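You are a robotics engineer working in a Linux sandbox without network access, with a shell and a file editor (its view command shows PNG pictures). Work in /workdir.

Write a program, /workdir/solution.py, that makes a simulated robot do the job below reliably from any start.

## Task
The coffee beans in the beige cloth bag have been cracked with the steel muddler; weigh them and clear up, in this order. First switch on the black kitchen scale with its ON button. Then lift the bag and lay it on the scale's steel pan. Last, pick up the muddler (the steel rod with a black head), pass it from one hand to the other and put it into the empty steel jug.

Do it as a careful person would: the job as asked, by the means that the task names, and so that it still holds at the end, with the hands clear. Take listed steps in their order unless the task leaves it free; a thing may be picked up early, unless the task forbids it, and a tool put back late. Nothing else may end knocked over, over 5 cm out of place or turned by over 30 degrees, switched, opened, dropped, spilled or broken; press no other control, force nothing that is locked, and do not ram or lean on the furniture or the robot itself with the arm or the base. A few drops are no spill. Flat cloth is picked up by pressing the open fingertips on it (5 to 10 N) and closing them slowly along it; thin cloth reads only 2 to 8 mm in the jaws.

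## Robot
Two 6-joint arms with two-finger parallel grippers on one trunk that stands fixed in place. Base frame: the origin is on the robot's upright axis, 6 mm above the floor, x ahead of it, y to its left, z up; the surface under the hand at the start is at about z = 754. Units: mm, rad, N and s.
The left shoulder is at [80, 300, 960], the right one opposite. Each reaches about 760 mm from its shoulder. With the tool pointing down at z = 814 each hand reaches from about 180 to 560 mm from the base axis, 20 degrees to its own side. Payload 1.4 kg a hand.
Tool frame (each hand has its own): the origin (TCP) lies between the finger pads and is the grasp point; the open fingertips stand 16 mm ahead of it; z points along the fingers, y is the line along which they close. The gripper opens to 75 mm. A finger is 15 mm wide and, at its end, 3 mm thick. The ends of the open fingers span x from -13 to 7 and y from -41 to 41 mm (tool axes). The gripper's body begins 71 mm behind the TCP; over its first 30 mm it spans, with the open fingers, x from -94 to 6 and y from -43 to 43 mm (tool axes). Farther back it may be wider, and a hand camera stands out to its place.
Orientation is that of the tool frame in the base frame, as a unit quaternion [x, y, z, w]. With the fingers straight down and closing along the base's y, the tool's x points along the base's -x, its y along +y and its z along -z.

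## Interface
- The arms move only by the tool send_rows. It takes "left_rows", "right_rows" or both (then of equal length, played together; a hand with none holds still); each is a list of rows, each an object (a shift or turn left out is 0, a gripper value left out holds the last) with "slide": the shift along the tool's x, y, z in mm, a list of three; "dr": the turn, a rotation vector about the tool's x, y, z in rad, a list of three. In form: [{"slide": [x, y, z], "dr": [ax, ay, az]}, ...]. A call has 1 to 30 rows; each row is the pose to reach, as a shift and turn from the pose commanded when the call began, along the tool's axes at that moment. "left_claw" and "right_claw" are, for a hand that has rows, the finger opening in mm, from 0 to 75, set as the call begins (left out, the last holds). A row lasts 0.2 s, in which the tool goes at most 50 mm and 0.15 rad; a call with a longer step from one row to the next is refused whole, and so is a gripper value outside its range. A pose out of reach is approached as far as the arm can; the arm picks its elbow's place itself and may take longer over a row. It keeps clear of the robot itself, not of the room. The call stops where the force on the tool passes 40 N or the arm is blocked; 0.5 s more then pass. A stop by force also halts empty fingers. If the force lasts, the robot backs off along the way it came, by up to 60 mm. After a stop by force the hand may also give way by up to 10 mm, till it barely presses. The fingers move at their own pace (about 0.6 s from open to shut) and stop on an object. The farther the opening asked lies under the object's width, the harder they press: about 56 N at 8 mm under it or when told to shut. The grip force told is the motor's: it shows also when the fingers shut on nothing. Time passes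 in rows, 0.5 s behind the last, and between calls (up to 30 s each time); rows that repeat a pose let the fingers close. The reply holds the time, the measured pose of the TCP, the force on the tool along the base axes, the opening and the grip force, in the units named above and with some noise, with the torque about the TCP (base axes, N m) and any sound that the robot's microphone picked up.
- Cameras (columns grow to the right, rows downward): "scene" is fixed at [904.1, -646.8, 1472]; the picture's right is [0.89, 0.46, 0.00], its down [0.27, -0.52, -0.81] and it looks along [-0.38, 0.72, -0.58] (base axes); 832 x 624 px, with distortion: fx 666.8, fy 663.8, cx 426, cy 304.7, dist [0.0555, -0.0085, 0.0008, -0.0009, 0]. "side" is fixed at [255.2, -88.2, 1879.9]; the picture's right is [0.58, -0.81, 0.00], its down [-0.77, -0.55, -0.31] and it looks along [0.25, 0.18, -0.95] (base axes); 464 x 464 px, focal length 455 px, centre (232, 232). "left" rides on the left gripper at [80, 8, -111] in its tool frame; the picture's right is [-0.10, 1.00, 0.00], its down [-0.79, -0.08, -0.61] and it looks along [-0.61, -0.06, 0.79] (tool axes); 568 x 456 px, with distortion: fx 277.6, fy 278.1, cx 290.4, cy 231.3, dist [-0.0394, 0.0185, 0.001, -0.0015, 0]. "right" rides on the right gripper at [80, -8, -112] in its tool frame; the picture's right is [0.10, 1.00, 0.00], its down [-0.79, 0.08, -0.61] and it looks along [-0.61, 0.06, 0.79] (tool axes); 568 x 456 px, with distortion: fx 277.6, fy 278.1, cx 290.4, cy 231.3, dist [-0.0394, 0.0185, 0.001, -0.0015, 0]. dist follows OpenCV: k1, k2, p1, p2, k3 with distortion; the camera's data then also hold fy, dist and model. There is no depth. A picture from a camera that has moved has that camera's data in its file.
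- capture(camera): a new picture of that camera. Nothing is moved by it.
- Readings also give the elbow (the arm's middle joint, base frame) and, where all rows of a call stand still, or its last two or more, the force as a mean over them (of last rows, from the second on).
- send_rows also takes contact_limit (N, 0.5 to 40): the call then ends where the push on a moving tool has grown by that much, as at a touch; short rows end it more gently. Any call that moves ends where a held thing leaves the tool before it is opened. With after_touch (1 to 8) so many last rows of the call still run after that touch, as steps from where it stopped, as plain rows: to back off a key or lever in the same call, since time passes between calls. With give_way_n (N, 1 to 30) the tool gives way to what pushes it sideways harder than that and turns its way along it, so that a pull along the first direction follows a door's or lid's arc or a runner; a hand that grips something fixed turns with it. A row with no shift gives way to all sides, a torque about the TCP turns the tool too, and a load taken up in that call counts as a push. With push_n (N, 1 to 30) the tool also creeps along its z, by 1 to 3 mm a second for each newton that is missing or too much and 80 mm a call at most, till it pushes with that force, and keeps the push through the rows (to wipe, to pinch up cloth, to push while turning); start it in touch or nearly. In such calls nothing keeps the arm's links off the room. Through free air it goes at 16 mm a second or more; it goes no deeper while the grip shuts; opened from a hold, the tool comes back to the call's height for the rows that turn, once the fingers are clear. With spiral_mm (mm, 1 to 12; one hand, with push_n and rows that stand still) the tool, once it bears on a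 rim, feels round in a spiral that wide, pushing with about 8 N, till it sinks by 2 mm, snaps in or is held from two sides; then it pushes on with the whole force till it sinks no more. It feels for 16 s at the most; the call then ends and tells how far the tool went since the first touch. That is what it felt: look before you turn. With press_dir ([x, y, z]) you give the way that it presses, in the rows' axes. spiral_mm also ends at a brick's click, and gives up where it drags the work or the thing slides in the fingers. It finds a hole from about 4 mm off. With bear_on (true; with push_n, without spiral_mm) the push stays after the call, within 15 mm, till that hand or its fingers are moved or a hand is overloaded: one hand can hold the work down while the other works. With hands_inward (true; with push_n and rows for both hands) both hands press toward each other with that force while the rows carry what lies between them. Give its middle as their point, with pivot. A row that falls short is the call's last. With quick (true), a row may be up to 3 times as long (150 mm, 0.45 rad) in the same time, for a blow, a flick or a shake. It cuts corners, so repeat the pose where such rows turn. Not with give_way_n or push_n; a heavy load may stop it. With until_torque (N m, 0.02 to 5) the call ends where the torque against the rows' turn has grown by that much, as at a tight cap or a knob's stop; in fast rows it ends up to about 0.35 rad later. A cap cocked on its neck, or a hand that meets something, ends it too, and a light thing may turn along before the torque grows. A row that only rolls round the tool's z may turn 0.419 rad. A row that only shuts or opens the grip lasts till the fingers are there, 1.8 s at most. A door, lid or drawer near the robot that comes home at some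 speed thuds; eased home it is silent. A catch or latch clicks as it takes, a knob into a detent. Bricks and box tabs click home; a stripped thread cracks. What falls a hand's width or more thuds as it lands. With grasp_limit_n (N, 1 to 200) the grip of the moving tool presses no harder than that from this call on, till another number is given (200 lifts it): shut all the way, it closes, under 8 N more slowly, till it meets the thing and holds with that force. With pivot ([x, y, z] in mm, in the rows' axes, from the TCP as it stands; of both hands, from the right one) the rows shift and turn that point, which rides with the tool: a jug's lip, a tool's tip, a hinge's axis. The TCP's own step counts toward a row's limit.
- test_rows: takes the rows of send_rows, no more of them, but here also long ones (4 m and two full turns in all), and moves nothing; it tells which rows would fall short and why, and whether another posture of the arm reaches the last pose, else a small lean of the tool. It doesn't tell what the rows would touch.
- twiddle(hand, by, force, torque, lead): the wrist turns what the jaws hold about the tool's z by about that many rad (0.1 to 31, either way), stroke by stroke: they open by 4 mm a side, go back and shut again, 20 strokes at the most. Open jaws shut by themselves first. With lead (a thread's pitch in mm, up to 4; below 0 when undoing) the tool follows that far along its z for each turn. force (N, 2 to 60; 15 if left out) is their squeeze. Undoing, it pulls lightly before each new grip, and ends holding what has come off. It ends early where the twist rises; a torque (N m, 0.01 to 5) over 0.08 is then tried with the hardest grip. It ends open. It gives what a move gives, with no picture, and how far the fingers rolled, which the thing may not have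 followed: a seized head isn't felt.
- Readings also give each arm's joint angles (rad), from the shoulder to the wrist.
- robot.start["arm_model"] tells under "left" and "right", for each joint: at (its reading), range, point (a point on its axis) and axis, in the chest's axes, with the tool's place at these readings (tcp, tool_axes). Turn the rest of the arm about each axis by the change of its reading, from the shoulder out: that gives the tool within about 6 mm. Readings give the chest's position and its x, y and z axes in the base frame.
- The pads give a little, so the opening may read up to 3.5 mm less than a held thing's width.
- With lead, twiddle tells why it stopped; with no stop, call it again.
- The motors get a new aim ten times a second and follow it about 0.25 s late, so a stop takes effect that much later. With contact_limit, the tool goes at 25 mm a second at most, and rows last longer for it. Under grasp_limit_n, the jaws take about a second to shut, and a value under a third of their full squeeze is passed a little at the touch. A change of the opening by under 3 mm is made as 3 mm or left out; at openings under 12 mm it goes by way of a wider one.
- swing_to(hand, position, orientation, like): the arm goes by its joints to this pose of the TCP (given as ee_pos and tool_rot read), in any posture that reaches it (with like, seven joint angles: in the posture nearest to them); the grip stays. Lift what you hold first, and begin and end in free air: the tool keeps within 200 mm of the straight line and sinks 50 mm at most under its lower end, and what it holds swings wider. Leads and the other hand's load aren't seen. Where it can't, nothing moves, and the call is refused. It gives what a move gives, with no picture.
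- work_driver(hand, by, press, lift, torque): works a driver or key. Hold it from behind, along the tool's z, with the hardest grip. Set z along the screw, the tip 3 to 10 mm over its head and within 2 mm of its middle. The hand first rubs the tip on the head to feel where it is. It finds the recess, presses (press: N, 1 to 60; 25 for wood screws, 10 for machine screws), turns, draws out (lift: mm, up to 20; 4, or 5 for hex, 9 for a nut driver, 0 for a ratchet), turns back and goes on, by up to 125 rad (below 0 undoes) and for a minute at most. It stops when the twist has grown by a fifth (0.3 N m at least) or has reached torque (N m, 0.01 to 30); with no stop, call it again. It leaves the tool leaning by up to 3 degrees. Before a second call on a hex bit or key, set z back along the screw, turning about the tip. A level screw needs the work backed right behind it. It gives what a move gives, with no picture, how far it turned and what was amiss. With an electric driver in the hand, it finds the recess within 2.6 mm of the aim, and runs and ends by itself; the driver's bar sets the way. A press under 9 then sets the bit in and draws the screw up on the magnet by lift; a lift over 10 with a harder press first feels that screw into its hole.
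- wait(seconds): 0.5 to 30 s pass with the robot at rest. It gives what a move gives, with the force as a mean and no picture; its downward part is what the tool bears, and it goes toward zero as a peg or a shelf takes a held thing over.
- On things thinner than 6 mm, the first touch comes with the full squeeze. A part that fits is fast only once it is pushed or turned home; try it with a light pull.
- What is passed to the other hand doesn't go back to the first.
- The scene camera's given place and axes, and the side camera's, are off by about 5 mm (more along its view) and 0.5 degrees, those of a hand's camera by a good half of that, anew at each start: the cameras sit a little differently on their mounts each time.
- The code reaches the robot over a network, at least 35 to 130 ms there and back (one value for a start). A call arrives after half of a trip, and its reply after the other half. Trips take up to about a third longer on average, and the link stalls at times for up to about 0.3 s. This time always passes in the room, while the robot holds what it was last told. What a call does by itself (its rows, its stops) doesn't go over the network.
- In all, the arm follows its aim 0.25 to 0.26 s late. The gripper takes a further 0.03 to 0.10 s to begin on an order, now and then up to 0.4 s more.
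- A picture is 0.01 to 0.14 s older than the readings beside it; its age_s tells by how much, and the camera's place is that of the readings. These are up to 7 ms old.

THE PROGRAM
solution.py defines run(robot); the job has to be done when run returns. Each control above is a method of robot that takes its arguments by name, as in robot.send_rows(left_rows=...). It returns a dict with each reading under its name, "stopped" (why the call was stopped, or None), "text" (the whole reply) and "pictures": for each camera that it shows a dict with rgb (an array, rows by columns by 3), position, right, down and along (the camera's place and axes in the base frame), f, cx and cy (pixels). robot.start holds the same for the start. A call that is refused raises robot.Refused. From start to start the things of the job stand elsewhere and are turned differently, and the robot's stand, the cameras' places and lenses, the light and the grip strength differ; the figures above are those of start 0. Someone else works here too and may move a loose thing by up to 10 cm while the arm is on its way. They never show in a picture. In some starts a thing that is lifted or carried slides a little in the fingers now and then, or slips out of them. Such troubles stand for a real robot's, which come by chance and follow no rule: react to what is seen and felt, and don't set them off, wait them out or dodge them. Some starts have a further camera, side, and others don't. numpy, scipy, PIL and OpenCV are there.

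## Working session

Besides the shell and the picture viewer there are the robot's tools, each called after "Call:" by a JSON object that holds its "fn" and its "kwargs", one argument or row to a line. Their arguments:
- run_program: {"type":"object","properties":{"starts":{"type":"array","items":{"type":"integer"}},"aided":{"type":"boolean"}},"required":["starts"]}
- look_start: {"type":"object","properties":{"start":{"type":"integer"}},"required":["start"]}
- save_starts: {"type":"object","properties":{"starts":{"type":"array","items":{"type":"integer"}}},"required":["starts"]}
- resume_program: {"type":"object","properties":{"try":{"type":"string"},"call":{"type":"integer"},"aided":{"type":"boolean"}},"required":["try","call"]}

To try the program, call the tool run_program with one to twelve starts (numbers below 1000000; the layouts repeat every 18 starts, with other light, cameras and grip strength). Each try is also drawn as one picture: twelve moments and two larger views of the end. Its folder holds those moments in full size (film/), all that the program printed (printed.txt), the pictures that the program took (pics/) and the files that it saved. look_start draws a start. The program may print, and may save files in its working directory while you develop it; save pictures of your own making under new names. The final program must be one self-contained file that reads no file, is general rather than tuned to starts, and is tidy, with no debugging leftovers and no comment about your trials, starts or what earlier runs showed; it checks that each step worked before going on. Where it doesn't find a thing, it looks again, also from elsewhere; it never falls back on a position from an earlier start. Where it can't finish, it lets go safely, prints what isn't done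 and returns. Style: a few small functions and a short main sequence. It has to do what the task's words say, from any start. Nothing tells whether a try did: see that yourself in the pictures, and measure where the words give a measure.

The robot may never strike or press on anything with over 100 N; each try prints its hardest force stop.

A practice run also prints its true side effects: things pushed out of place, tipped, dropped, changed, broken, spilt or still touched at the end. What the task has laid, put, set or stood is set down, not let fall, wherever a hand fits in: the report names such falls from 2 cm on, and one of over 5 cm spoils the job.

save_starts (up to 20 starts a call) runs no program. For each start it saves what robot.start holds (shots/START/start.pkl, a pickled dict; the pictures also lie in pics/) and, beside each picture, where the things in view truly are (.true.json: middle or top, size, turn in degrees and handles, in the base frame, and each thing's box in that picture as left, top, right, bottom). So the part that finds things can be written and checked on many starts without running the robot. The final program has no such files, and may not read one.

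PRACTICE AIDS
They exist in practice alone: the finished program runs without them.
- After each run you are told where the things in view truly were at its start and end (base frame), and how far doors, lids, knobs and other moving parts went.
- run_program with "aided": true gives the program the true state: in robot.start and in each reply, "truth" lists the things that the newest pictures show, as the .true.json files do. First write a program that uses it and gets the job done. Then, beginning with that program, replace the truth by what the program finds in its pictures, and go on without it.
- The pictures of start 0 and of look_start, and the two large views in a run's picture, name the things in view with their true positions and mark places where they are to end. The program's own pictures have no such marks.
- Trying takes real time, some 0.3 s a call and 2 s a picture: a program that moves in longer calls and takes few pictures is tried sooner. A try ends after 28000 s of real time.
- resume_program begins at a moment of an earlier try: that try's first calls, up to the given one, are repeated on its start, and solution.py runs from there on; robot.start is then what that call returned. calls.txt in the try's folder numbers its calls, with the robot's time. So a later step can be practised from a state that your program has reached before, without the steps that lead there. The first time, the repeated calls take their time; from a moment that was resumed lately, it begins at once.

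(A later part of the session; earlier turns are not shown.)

```bash
cd /workdir && ls dev && wc -l dev/*.py
```

```text
bagv.py
crops.py
devtail.py
e1.py
e2.py
e3.py
e4.py
e5.py
fric.py
geo.py
ident.py
ident2.py
ident3.py
ident4.py
ident5.py
ident6.py
ident7.py
kin.py
lab.py
lay.py
mk.sh
montage.py
off.py
ov1.py
ov2.py
p1_kin.py
p2_rig.py
p3_fit.py
p4_find.py
p5_plan.py
refit.py
rel.py
scalefit.py
sh.py
sh2.py
sheet.py
stiff.py
t1.py
t2.py
t3.py
t4.py
tr.py
x0.py
x1.py
x2.py
x3.py
x4.py
x5.py
zoom.py
    7 dev/bagv.py
   17 dev/crops.py
   21 dev/devtail.py
   12 dev/e1.py
   26 dev/e2.py
   25 dev/e3.py
   27 dev/e4.py
   29 dev/e5.py
   24 dev/fric.py
   13 dev/geo.py
   29 dev/ident.py
   23 dev/ident2.py
   12 dev/ident3.py
   35 dev/ident4.py
   46 dev/ident5.py
   12 dev/ident6.py
   33 dev/ident7.py
   42 dev/kin.py
   60 dev/lab.py
    5 dev/lay.py
   26 dev/montage.py
   42 dev/off.py
   17 dev/ov1.py
   15 dev/ov2.py
  129 dev/p1_kin.py
  175 dev/p2_rig.py
   99 dev/p3_fit.py
   80 dev/p4_find.py
   98 dev/p5_plan.py
   27 dev/refit.py
   14 dev/rel.py
   83 dev/scalefit.py
    9 dev/sh.py
   18 dev/sh2.py
   20 dev/sheet.py
   20 dev/stiff.py
   13 dev/t1.py
    8 dev/t2.py
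   15 dev/t3.py
   18 dev/t4.py
   17 dev/tr.py
   17 dev/x0.py
   26 dev/x1.py
   13 dev/x2.py
   30 dev/x3.py
   30 dev/x4.py
   38 dev/x5.py
   13 dev/zoom.py
 1608 total
```

```bash
cd /workdir/dev && cat p1_kin.py p2_rig.py
```

```text
"""Switch the scale on, lay the bag on its pan, pass the muddler over and stand it in the jug."""
import cv2
import numpy as np
from scipy.spatial.transform import Rotation

X, Y, Z = 0, 1, 2

# The arms. Joints: swing, shoulder, elbow, wrist pitch, wrist yaw, roll.
SIDES = {"left": 1, "right": -1}
UPPER_ARM, FOREARM, WRIST, HAND, CRANK = 264.0, 252.3, 74.0, 166.3, 43.7
JOINT_LOW = np.array([-2.4, -1.4, 0.15, -1.15, -1.4, -1.95])
JOINT_HIGH = np.array([2.4, 1.95, 2.7, 1.65, 1.4, 1.95])
HOME = np.array([0, 0.466, 1.388, 1.284, 0, 0])
STIFFNESS = np.array([80, 80, 80, 10, 10, 10])  # N m / rad
FRICTION = np.array([3, 9, 6.5, 5.5, 7.5, 5.5]) / 1000  # rad that a joint trails its command
GIVE = np.array([0, 2.7, 0, 8, 11, 0]) / 1000  # rad / N m
PLAY = np.array([0, 0, 0, 2, 2, 0]) / 1000  # rad
PARK = np.array([0.5, -0.3, 1.76, 1.44, 0, 0])  # the left arm's; the right one's is its mirror image
FINGERTIP = np.array([5.0, 0, 16])
FINGER = ((0, 2, 9, 6), (-8, 4, -12, 12), (-15, 8, -42, 19), (-48, 8, -48, 17))  # balls: x, outward, z, radius
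BODY = np.array([  # the hand as balls: tool x, y, z and radius
    [-22, 25, -86, 28], [-22, -25, -86, 28], [-66, 25, -86, 28], [-66, -25, -86, 28],
    [-44, 0, -125, 36], [-44, 0, -166, 42], [80, 0, -111, 18], [35, 0, -135, 12]])

# What the readings hide, as a mean and a spread. Arm: joint zeros, tilt and shift of its foot, camera mount.
ARM_MEAN = np.r_[0, 0, 0.0045, 0, 0, 0, 0, -0.0196, 0, 0, 0, 2, np.zeros(6)]
ARM_SPREAD = np.r_[0.007, 0.005, 0.007, 0.05, 0.035, 0.045, 0.004, 0.005, 0.002, 1, 1.5, 1.5, [2] * 3, [0.0035] * 3]
CAMERA_SPREAD = np.r_[4, 4, 7, [0.007] * 3]
SLOTS = {"left": slice(0, 18), "right": slice(18, 36), "scene": slice(36, 42), "side": slice(42, 48),
         "scale": slice(48, 52), "jitter": slice(52, 58)}
JITTER = np.r_[[0.6] * 3, [0.002] * 3]


# ---------------------------------------------------------------- geometry

def shift(x=0.0, y=0.0, z=0.0):
    offset = np.stack(np.broadcast_arrays(x, y, z), -1)
    frame = np.tile(np.eye(4), offset.shape[:-1] + (1, 1))
    frame[..., :3, 3] = offset
    return frame


def turn(axis, angle):
    frame, i, j = shift(np.zeros(np.shape(angle))), (axis + 1) % 3, (axis + 2) % 3
    frame[..., i, i] = frame[..., j, j] = np.cos(angle)
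    frame[..., j, i], frame[..., i, j] = np.sin(angle), -np.sin(angle)
    return frame


def frame_of(position, rotation):
    frame = shift(*position)
    frame[:3, :3] = rotation
    return frame


def nudge(six):
    """Frame for a shift and a rotation vector."""
    return frame_of(six[:3], cv2.Rodrigues(np.array(six[3:], float))[0])


def place(frame, points):
    """Points (n by 3) of a frame, or of a stack of frames, in the parent frame."""
    return np.asarray(points) @ frame[..., :3, :3].swapaxes(-1, -2) + frame[..., None, :3, 3]


def where(frame):
    return frame[..., :3, 3]


def length(vectors):
    return np.linalg.norm(vectors, axis=-1)


def unit(vectors):
    return vectors / np.maximum(length(vectors), 1e-9)[..., None]


def grid(*axes):
    """All combinations of the values, as one flat array for each axis."""
    return [values.ravel() for values in np.meshgrid(*axes, indexing="ij")]


def pointing(heading, dip, roll=0.0):
    """Tool orientation with the fingers toward a heading, so far below the horizon."""
    return turn(Z, heading) @ turn(Y, np.pi / 2 + dip) @ turn(Z, roll)


# ---------------------------------------------------------------- arm model

def links(side, joints):
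    """Frames of the six joints and of the tool, as the motors tell them."""
    q = np.moveaxis(joints, -1, 0)
    frames = [shift(60, 300 * side, 960) @ turn(Z, q[0])]
    for step in (shift(x=20) @ turn(Y, q[1]), shift(z=UPPER_ARM) @ turn(Y, q[2]),
                 shift(z=FOREARM) @ turn(Y, q[3]), shift(z=WRIST) @ turn(X, q[4]),
                 turn(Z, q[5]), shift(CRANK, 0, HAND)):
        frames.append(frames[-1] @ step)
    return frames


def solve_joints(side, tool):
    """Joint angles for a tool frame; the elbow comes out straight where it is out of reach."""
    wrist = where(tool @ shift(-CRANK, 0, -HAND)) - [60, 300 * side, 960]
    swing = np.arctan2(wrist[..., Y], wrist[..., X])
    rest = turn(Z, -swing) @ tool
    pitch = np.arctan2(rest[..., X, Z], rest[..., Z, Z]) % (2 * np.pi)
    rest = turn(Y, -pitch) @ rest
    yaw = np.arctan2(-rest[..., Y, Z], rest[..., Z, Z])
    rest = turn(X, -yaw) @ rest
    out = length(wrist[..., :2]) - 20 - WRIST * np.sin(pitch)
    up = wrist[..., Z] - WRIST * np.cos(pitch)
    elbow = np.arccos(np.clip((out**2 + up**2 - UPPER_ARM**2 - FOREARM**2) / (2 * UPPER_ARM * FOREARM), -1, 1))
    shoulder = np.arctan2(out, up) - np.arctan2(FOREARM * np.sin(elbow), UPPER_ARM + FOREARM * np.cos(elbow))
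    roll = np.arctan2(rest[..., Y, X], rest[..., X, X])
    return np.stack([swing, shoulder, elbow, pitch - shoulder - elbow, yaw, roll], -1)


def torques(side, joints, force, at=(0, 0, 0)):
    """Joint torques (N m) of a force at a point of the tool."""
    frames = links(side, joints)
    point = where(frames[-1] @ shift(*at))
    return np.stack([(np.cross(point - where(frame), force) * frame[..., :3, axis]).sum(-1)
                     for frame, axis in zip(frames, (Z, Y, Y, Y, X, Z))], -1) / 1000


def sag(side, joints):
    """Give and play of the gears under the hand's weight, which the motors do not see."""
    load = torques(side, joints, [0, 0, -8.8], at=(-35, 0, -120))
    return load * GIVE + np.tanh(load / 0.1) * PLAY


class Trouble(Exception):
    """A step cannot be done."""


class Arm:
    """One arm: true poses from its readings, and moves in joint space."""

    def __init__(self, rig, name):
        self.rig, self.name, self.side = rig, name, SIDES[name]
        self.command = self.joints()
        self.mount = np.linalg.inv(self.told()) @ camera_frame(rig.reply["pictures"][name])
        self.load = np.zeros((0, 4))

    def read(self, key):
        return self.rig.reply[f"{self.name}_{key}"]

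    def told(self):
        return frame_of(self.read("ee_pos"), Rotation.from_quat(self.read("tool_rot")).as_matrix())

    def joints(self):
        return solve_joints(self.side, self.told())

    def bias(self, errors=None):
        """Error of the joint zeros, and the frame that corrects the arm as a whole."""
        errors = (self.rig.errors if errors is None else errors)[SLOTS[self.name]]
        tilt = nudge(np.r_[0, 0, 0, errors[6:9]])
        home, bent = links(self.side, np.array([HOME, HOME + errors[:6] + sag(self.side, HOME)]))[-1]
        return errors[:6], shift(*(where(home) - where(tilt @ bent) + errors[9:12])) @ tilt

    def frames(self, joints, errors=None):
        zeros, base = self.bias(errors)
        return [base @ frame for frame in links(self.side, joints + zeros + sag(self.side, joints))]

    def tool(self):
        return self.frames(self.joints())[-1]

    def solve(self, tool):
        """Joint readings at which the tool truly has this frame; NaN where it cannot."""
        zeros, base = self.bias()
        joints = solve_joints(self.side, np.linalg.inv(base) @ tool)
        reached = joints[..., 2] > 0.01
        joints = joints - zeros - sag(self.side, joints)
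        reached &= ((joints > JOINT_LOW) & (joints < JOINT_HIGH)).all(-1)
        return np.where(reached[..., None], joints, np.nan)

    def balls(self, joints):
        """Centres and radii of balls that cover the arm's far half, its hand and its load."""
        frames, half = self.frames(joints), self.read("finger_gap") / 2
        fingers = [[x, sign * (half + out), z, radius] for x, out, z, radius in FINGER for sign in (1, -1)]
        parts = np.vstack([fingers, BODY, self.load])
        elbow, wrist = where(frames[2]), where(frames[3])
        forearm = np.stack([elbow + (wrist - elbow) * part for part in (0, 0.33, 0.67, 1)], -2)
        return np.concatenate([place(frames[-1], parts[:, :3]), forearm], -2), np.r_[parts[:, 3], [42] * 4]

    def send(self, path, claw=None, **options):
        """Command these joint angles, one row each. Returns why the robot stopped, if it did."""
        for first in range(0, len(path), 30):
            part = np.array(path[first:first + 30])
            steps = np.linalg.inv(links(self.side, self.command)[-1]) @ links(self.side, part)[-1]
            options[f"{self.name}_rows"] = [{"slide": where(step).tolist(),
                                             "dr": Rotation.from_matrix(step[:3, :3]).as_rotvec().tolist()}
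                                            for step in steps]
            if claw is not None:
                options[f"{self.name}_claw"] = float(claw)
            self.rig.reply = self.rig.robot.send_rows(**options)
            self.command = self.joints() if self.rig.reply["stopped"] else part[-1]
            if self.rig.reply["stopped"]:
                return self.rig.reply["stopped"]
        return None

    def follow(self, *goals, pace=1.0):
        """Move the command through joint goals, at a share of the full pace."""
        path = [self.command]
        for goal in goals:
            tools = links(self.side, np.linspace(path[-1], goal, 11))[-1]
            far = length(np.diff(where(tools), axis=0)).max() / 35
            turned = length(np.diff(tools[:, :3, :3], axis=0).reshape(-1, 9)).max() / 0.16
            path += list(np.linspace(path[-1], goal, int(10 * max(far, turned) / pace) + 2)[1:])
        return self.send(path[1:])

    def grip(self, opening):
        self.send([self.command], claw=opening)

    def settle(self, goal, within=1.5):
        """Work the command until friction and load no longer keep the tool off its goal."""
        for _ in range(6):
            miss, lag = goal - self.joints(), self.command - self.joints()
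            if length(where(links(self.side, goal)[-1]) - where(self.told())) < within:
                break
            reverse = (miss * lag < 0) & (np.abs(miss) > 0.002)
            self.follow(self.command + miss + reverse * np.sign(miss) * FRICTION)

    def leaning(self, joints, force):
        """The command with which the fingertips, held at these joint angles, push with a force."""
        return joints + torques(self.side, joints, force, FINGERTIP) / STIFFNESS


def camera_frame(picture):
    return frame_of(picture["position"], np.column_stack([picture[axis] for axis in ("right", "down", "along")]))


class View:
    """A picture, and the way from the base frame into it."""

    def __init__(self, rig, name, picture):
        self.rig, self.name, self.picture, self.arm = rig, name, picture, rig.arms.get(name)
        self.told = camera_frame(picture)
        self.image = np.log(picture["rgb"].astype(np.float32) + 12)
        if self.arm:
            self.joints = solve_joints(self.arm.side, self.told @ np.linalg.inv(self.arm.mount))
            self.hide_gripper(self.arm.read("finger_gap") / 2)

    def hide_gripper(self, half):
        parts = [[[x, sign * (half + out), z] for x, out, z in
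                  ((9, -2, 19), (9, 5, 19), (-14, -2, 0), (-45, -2, -66), (12, -2, -66), (12, 32, -66), (12, 20, -35))]
                 for sign in (1, -1)]
        parts.append([[x, y, z] for y in (-45, 45) for x, z in ((10, -64), (-30, -71), (-94, -110), (0, -125))])
        mask = np.zeros(self.image.shape[:2], np.uint8)
        for part in parts:
            cv2.fillConvexPoly(mask, cv2.convexHull(self.pixels(part, self.arm.mount).astype(np.int32)), 1)
        self.image[mask > 0] = np.nan

    def frame(self, errors=None):
        errors = self.rig.errors if errors is None else errors
        seat = self.arm.frames(self.joints, errors)[-1] @ self.arm.mount if self.arm else self.told
        return seat @ nudge(errors[SLOTS[self.name]][-6:] + errors[SLOTS["jitter"]])

    def pixels(self, points, frame=None):
        frame, picture = self.frame() if frame is None else frame, self.picture
        x, y, depth = np.moveaxis((np.asarray(points) - where(frame)) @ frame[:3, :3], -1, 0)
        x, y = np.clip([x, y] / np.maximum(depth, 1e-3), -1.6, 1.6)
        k1, k2, p1, p2, k3 = picture.get("dist", np.zeros(5))
        square = np.minimum(x * x + y * y, 2.0)
        radial = 1 + square * (k1 + square * (k2 + square * k3))
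        u = x * radial + 2 * p1 * x * y + p2 * (square + 2 * x * x)
        v = y * radial + p1 * (square + 2 * y * y) + 2 * p2 * x * y
        return np.stack([picture["f"] * u + picture["cx"], picture.get("fy", picture["f"]) * v + picture["cy"]], -1)

    def tone(self, mix, blur):
        """The picture's log colours mixed into one channel, and smoothed."""
        return cv2.GaussianBlur(self.image @ np.float32(mix), (0, 0), blur)


def sample(image, pixels):
    """Values of an image at a 2-D array of pixel positions; NaN outside."""
    return cv2.remap(image, pixels.astype(np.float32), None, cv2.INTER_LINEAR,
                     borderMode=cv2.BORDER_CONSTANT, borderValue=np.nan)


class Rig:
    """The robot with its latest readings, and what has been learnt about it and the room."""

    def __init__(self, robot):
        self.robot, self.reply = robot, robot.start
        self.errors = np.r_[ARM_MEAN, ARM_MEAN, np.zeros(12), 0, 0, TABLE_GUESS + PAN_HEIGHT, 0, np.zeros(6)]
        self.doubt = np.diag(np.r_[ARM_SPREAD, ARM_SPREAD, CAMERA_SPREAD, CAMERA_SPREAD, 0, 0, 12, 0, JITTER]**2)
        self.arms = {name: Arm(self, name) for name in SIDES}
        self.fixed = [name for name in ("scene", "side") if name in robot.start["pictures"]]
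        self.views, self.found = [], {}

    def look(self, name):
        self.views.append(View(self, name, self.robot.capture(camera=name)["pictures"][name]))
        return self.views[-1]

    @property
    def table(self):
        return self.errors[SLOTS["scale"]][Z] - PAN_HEIGHT

    def other(self, arm):
        return next(other for other in self.arms.values() if other is not arm)


TABLE_GUESS, PAN_HEIGHT = 760.0, 24.0
```

```bash
cd /workdir/dev && cat p3_fit.py p4_find.py p5_plan.py
```

```text
# ---------------------------------------------------------------- seeing

GREY = (1 / 3, 1 / 3, 1 / 3)


def rim(x, y, z, half_x, half_y, corner, count):
    """Edge marks round a rounded rectangle that is brighter than its surroundings.

    A mark is a point, the way to its bright side and the way along its edge."""
    marks = []
    for quarter, signs in enumerate(((1, 1), (-1, 1), (-1, -1), (1, -1))):
        inner = np.array([half_x - corner, half_y - corner, 0])
        for angle in (quarter + np.array([0.125, 0.375, 0.625, 0.875])) * np.pi / 2 if corner else []:
            out = np.array([np.cos(angle), np.sin(angle), 0])
            marks.append((inner * [*signs, 0] + corner * out, out))
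        out = np.round([np.cos(quarter * np.pi / 2), np.sin(quarter * np.pi / 2), 0])
        for part in (np.arange(count) + 0.5) / max(count, 1) * 2 - 1:
            marks.append((out * [half_x, half_y, 0] + part * inner * np.cross([0, 0, 1], out), out))
    return np.array([(point + [x, y, z], -out, np.cross([0, 0, 1], out)) for point, out in marks])


ON_BUTTON = np.array([-108.2, 48, -4.8])
SCALE_MARKS = np.vstack([rim(0, 0, 0, 74.9, 72.8, 26.5, 8), rim(-108.2, 0, -6, 10.6, 23.6, 0, 4),
                         rim(*ON_BUTTON, 8.6, 8.6, 8.6, 0), rim(*ON_BUTTON * [1, -1, 1], 8.6, 8.6, 8.6, 0)])


def standing(x, y, z, heading):
    return shift(x, y, z) @ turn(Z, heading)


def marks_in_picture(view, marks, camera):
    """Pixels of marks, given the camera's frame among them, and the way across each edge."""
    pixels, bright, along = (view.pixels(marks[:, 0] + step, camera) for step in (0, marks[:, 1], marks[:, 2]))
    across = unit((along - pixels)[:, ::-1] * [1, -1])
    return pixels, across * np.sign((across * (bright - pixels)).sum(1))[:, None]


def fit_edges(view, model, mean, doubt, mix=GREY):
    """Fit a model's edges to a picture, starting from a belief about its parameters.

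    model(parameters) gives the edge marks and the camera's frame among them.
    Returns the new belief and the share of the marks that lie on an edge."""
    values, axes = np.linalg.eigh(doubt)
    root = axes * np.sqrt(np.maximum(values, 0))

    def linear(offset):
        pixels, across = marks_in_picture(view, *model(mean + root @ offset))
        moved = [model(mean + root @ offset + column * 0.01) for column in root.T]
        slopes = [(view.pixels(marks[:, 0], camera) - pixels) / 0.01 for marks, camera in moved]
        return pixels, across, np.array(slopes)

    def steps(image, pixels, across, width):
        return np.nan_to_num(sample(image, pixels + across * width) - sample(image, pixels - across * width))

    random, offset = np.random.default_rng(0), np.zeros(len(mean))
    for spread, blur in ((1.2, 3.0), (0.4, 2.0), (0.15, 1.2)):
        pixels, across, slopes = linear(offset)
        trials = random.normal(size=(8000, len(mean))) * spread * random.uniform(0.2, 1, (8000, 1))
        contrast = steps(view.tone(mix, blur), pixels + np.tensordot(trials, slopes, 1), across, blur)
        offset = offset + trials[np.tanh(contrast / 0.3).sum(1).argmax()]
    image = view.tone(mix, 0.7)
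    for reach in (6, 4, 2.5, 2):
        pixels, across, slopes = linear(offset)
        slopes, search = (slopes * across).sum(-1), np.arange(-reach, reach + 0.1, 0.25)
        contrast = steps(np.exp(image), pixels + search[:, None, None] * across, across, 0.7)
        best = contrast.argmax(0)
        seen = (best > 0) & (best < len(search) - 1) & (contrast.max(0) > 8)
        wanted, miss = search[best] + offset @ slopes, search[best]
        for _ in range(6):
            weight = seen / (1 + (miss / (reach / 5))**2) / 0.6**2
            information = np.eye(len(mean)) + slopes * weight @ slopes.T
            offset = np.linalg.solve(information, slopes * weight @ wanted)
            miss = wanted - offset @ slopes
    share = np.mean(seen & (np.abs(miss) < 1))
    return mean + root @ offset, root @ np.linalg.solve(information, root.T), share, length(offset)


def fit_scale(rig, view):
    """Fit the scale in a picture. That tells where it is, and how the camera and its arm are off."""
    def model(errors):
        return SCALE_MARKS, np.linalg.inv(standing(*errors[SLOTS["scale"]])) @ view.frame(errors)

    errors, doubt, share, surprise = fit_edges(view, model, rig.errors, rig.doubt)
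    note('fit', view.name, share, surprise)
    if share < 0.4 or surprise > 6:
        return False
    jitter = SLOTS["jitter"]
    errors[jitter], doubt[jitter], doubt[:, jitter] = 0, 0, 0
    doubt[jitter, jitter] = np.diag(JITTER**2)
    rig.errors, rig.doubt = errors, doubt
    return True


def reset_scale(rig, x, y, heading):
    free = SLOTS["scale"].start + np.array([0, 1, 3])
    rig.errors[free], rig.doubt[free], rig.doubt[:, free] = (x, y, heading), 0, 0
    rig.doubt[free, free] = np.array([15, 15, 0.08])**2


RED, BLUE, COOL = (1, 0, 0), (0, 0, 1), (-1, 0, 1)


def arc(radius, start, end):
    angles = np.radians(np.linspace(start, end, 17))
    return (radius * np.c_[np.cos(angles), np.sin(angles)]).tolist()


# A sketch is a list of strokes: a line seen from above, its height over the thing's foot, the colour mix to
# look at, the sideways offsets (to the left) to compare with, and how much brighter the line is at least.
SKETCHES = {
    "scale": [([(-62, -55), (55, -62), (62, 55), (-55, 62), (-62, -55)], 24, BLUE, [-26], 0.5),
              ([(-86, -60), (-86, 60)], 18, RED, [-25], -0.9),
              ([(-85, -67), (-126, -64), (-126, 64), (-85, 67)], 18, RED, [28], -0.3)],
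    "muddler": [([(35, 0), (115, 0)], 14, BLUE, [-21, 21], 0.4),
                ([(115, 0), (200, 0)], 14, BLUE, [-21, 21], 0.4),
                ([(7, 0), (19, 0)], 14, RED, [-22, 22], -0.3),
                ([(16, -5), (16, 5)], 14, RED, [-19, 28], -0.4),
                ([(196, -4), (196, 4)], 14, BLUE, [-26], 0.4)],
    "jug": [(arc(26, -160, 160), 111, COOL, [-19], 0.25),
            ([(-44, -5)] + arc(35, -135, 135) + [(-44, 5)], 111, BLUE, [-5], 0.4),
            ([(-44, -5)] + arc(35, -135, 135) + [(-44, 5)], 111, GREY, [-4, 4], 0.15),
            ([(46, 0), (62, 0)], 98, BLUE, [-16, 16], 0.5)],
    "bag": [([(12, 76), (19, 45), (22, 0), (20, -22), (14, -38)], 17, GREY, [-9, 9], -0.15),
            ([(-18, 66), (-30, 45), (-44, 20), (-54, 2)], 15, GREY, [-8, 8], -0.12),
            ([(22, 81), (35, 62), (48, 44)], 17, GREY, [-7, 7], -0.12),
            ([(-30, 73), (-60, 56), (-75, 15), (-72, -20), (-50, -55), (-15, -68)], 3, GREY, [-8, 8], -0.08),
            ([(0, 120), (-25, 132), (-60, 135)], 0, BLUE, [-30, 30], 0.4)],
}


def pairs(line, offsets):
    """Points along a line, each with a point to its side."""
    line = np.array(line, float)
    way = np.r_[0, np.cumsum(length(np.diff(line, axis=0)))]
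    stops = np.linspace(1, way[-1] - 1, int(np.clip(way[-1] / 12, 2, 16)))
    ahead, behind = (np.stack([np.interp(stops + step, way, axis) for axis in line.T], -1) for step in (1, -1))
    points, left = (ahead + behind) / 2, unit(ahead - behind)[:, ::-1] * [-1, 1]
    return np.vstack([np.stack([points, points + offset * left], 1) for offset in offsets])


def likeness(view, name, middle, span, step, headings):
    """How well (-1 to 1) a sketch fits, for each heading and each place of a level grid round a middle."""
    count, border = 2 * int(span / step) + 1, int(230 / step)
    ticks = (np.arange(count + 2 * border) - border - count // 2) * step
    ground = np.stack(np.meshgrid(ticks, ticks, [0.0], indexing="ij"), -1)[:, :, 0] + middle
    scores = np.zeros((len(headings), count, count), np.float32)
    for line, height, mix, offsets, contrast in SKETCHES[name]:
        tone = sample(view.tone(mix, 0.6), view.pixels(ground + [0, 0, height])) / contrast
        tone = cv2.GaussianBlur(tone, (0, 0), min(np.abs(offsets).min() / 4, 3) / step)
        points = pairs(line, offsets)
        for score, heading in zip(scores, headings):
            total = np.zeros_like(score)
            for (i, j), (k, m) in np.round(points @ turn(Z, heading)[:2, :2].T / step).astype(int) + border:
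                total += cv2.patchNaNs(tone[i:i + count, j:j + count] - tone[k:k + count, m:m + count]).clip(-1, 1)
            score += total / (len(points) * len(SKETCHES[name]))
    return scores, ground[border:-border, border:-border]


def spot(views, name, middle, span, count=1):
    """The best places of a thing in some pictures, each as a score and x, y, z, heading."""
    headings = np.radians(np.arange(0, 360, 15 if name == "jug" else 5))
    results = [likeness(view, name, middle, span, 3 if name in ("jug", "bag") else 5, headings) for view in views]
    scores, places, best = sum(scores for scores, _ in results) / len(views), results[0][1], []
    for _ in range(count):
        k, i, j = np.unravel_index(scores.argmax(), scores.shape)
        best.append((scores[k, i, j], np.r_[places[i, j], headings[k]]))
        scores[:, length(places - places[i, j]) < 120] = -1
    return best


def pinpoint(view, name, pose):
    """The middle of the well-fitting poses near a rough one, and its score."""
    headings = pose[3] + np.radians(np.linspace(-6, 6, 13))
    scores, places = likeness(view, name, pose[:3], 12, 1, headings)
    weights = np.exp((scores - scores.max()) / 0.02)
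    weights /= weights.sum()
    return scores.max(), np.r_[np.tensordot(weights.sum(0), places, 2), weights.sum((1, 2)) @ headings]


# ---------------------------------------------------------------- moving about

def gaps(arm, joints, ignore=()):
    """Room (mm) between each ball of the arm and the nearest thing that is known to be there."""
    rig, other = arm.rig, arm.rig.other(arm)
    centres, radii = arm.balls(joints)
    x, y, z = np.moveaxis(centres, -1, 0)
    room = np.minimum(z - rig.table, np.max([x - 182, z - 893, 820 - z, np.abs(y) - 422], 0))
    posts = [(60, 300, 60, 1020), (60, -300, 60, 1020), (-30, 0, 45, 2000)]
    for name, shape in rig.found.items():
        posts += [] if name in ignore else shape
    for post_x, post_y, radius, top in posts:
        room = np.minimum(room, np.maximum(np.hypot(x - post_x, y - post_y) - radius, z - top))
    if "arm" not in ignore:
        for centre, radius in zip(*other.balls(other.command)):
            room = np.minimum(room, length(centres - centre) - radius)
    return room - radii


def lowest(arm, joints):
    centres, radii = arm.balls(joints)
    return (centres[..., Z] - radii).min(-1) - arm.rig.table


def strain(joints):
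    """Grows as a posture nears the limits of the joints."""
    return (((2 * joints - JOINT_LOW - JOINT_HIGH) / (JOINT_HIGH - JOINT_LOW))**6).sum(-1)


def ranked(arm, stages, cost, room=25, ignore=(), touching=False):
    """Rank plans, each a column of tool frames in stages. Returns joints (stage, plan), costs and indices."""
    joints = arm.solve(np.array(np.broadcast_arrays(*stages)))
    index = np.flatnonzero(np.isfinite(joints).all((0, 2)))
    joints = joints[:, index]
    free = gaps(arm, joints, ignore)[..., 4 * touching:].min((0, 2))
    cost = np.broadcast_to(cost, len(np.broadcast_arrays(*stages)[0]))[index]
    cost = cost + 0.5 * strain(joints).max(0) + 3 * (np.maximum(room - free, 0) / room)**2
    order = np.argsort(cost)
    order = order[free[order] > 0]
    return joints[:, order], cost[order], index[order]


def travel(arm, goal, pace=1.0):
    """Go to joint angles by the shortest way that stays high and clear of things."""
    start = arm.command
    detours = np.random.default_rng(0).normal(size=(300, 6)) * np.linspace(0, 0.6, 300)[:, None]
    middles = np.clip((start + goal) / 2 + detours, JOINT_LOW, JOINT_HIGH)
    part = np.linspace(0, 1, 25)[:, None, None]
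    bulge = 4 * part * (1 - part)
    ways = start + part * (goal - start) + bulge * (middles - (start + goal) / 2)
    free, height = gaps(arm, ways).min(-1), lowest(arm, ways)
    from_end = np.minimum(*(length(where(links(arm.side, ways)[-1]) - where(links(arm.side, end)[-1]))
                            for end in (start, goal)))
    short = np.maximum(np.minimum(35, free[[0, -1]].min() + 0.3 * from_end) - free,
                       np.minimum(CRUISE, height[[0, -1]].min() + 0.7 * from_end) - height).max(0)
    short += 1000 * ((ways < JOINT_LOW - 0.1) | (ways > JOINT_HIGH + 0.1)).any((0, 2))
    way = ways[:, np.argmin(np.maximum(short, 0) + 10 * length(detours))]
    note('travel', arm.name, short.min(), np.argmin(np.maximum(short, 0) + 10 * length(detours)), free[:, 0].min())
    stop = arm.follow(*way[[6, 12, 18, 24]], pace=pace)
    if stop:
        note('STOP', stop)
    return stop


CRUISE = 165


def park(arm):
    travel(arm, PARK * [arm.side, 1, 1, 1, 1, 1])


def bearing(arm, point):
    return np.arctan2(point[Y] - 300 * arm.side, point[X] - 60)


def viewpoints(arm, target, distance):
    """Postures from which the hand's camera has a point in clear view, best first."""
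    aside, dip, roll, far = grid(np.linspace(-0.9, 0.9, 7), np.linspace(0.4, 2, 9), np.linspace(-1.2, 1.2, 5),
                                 np.array([0.85, 1, 1.2, 1.5]))
    sight = where(arm.mount) + (distance * far)[:, None] * [-0.29, 0, 0.96]
    tools = shift(*target) @ pointing(bearing(arm, target) + aside, dip, roll) @ shift(*-sight.T)
    cost = 0.3 * aside**2 + 0.2 * roll**2 + 1.5 * (dip - 1.5)**2 + 2 * np.abs(far - 1)
    (joints,), cost, _ = ranked(arm, [tools], cost, room=40)
    high = lowest(arm, joints) > 120
    return joints[high], cost[high]


def calibrate(arm):
    """Look at the scale from a few very different postures."""
    rig, used, good = arm.rig, [], 0
    while good < 4 and len(used) < 9:
        joints, cost = viewpoints(arm, place(standing(*rig.errors[SLOTS["scale"]]), [[-40, 0, 0]])[0], 330)
        novelty = np.min([length(joints - before) for before in used], 0) if used else 0
        used.append(joints[np.argmin(cost - 2 * np.minimum(novelty, 1.5))])
        travel(arm, used[-1])
        good += fit_scale(rig, rig.look(arm.name))
```

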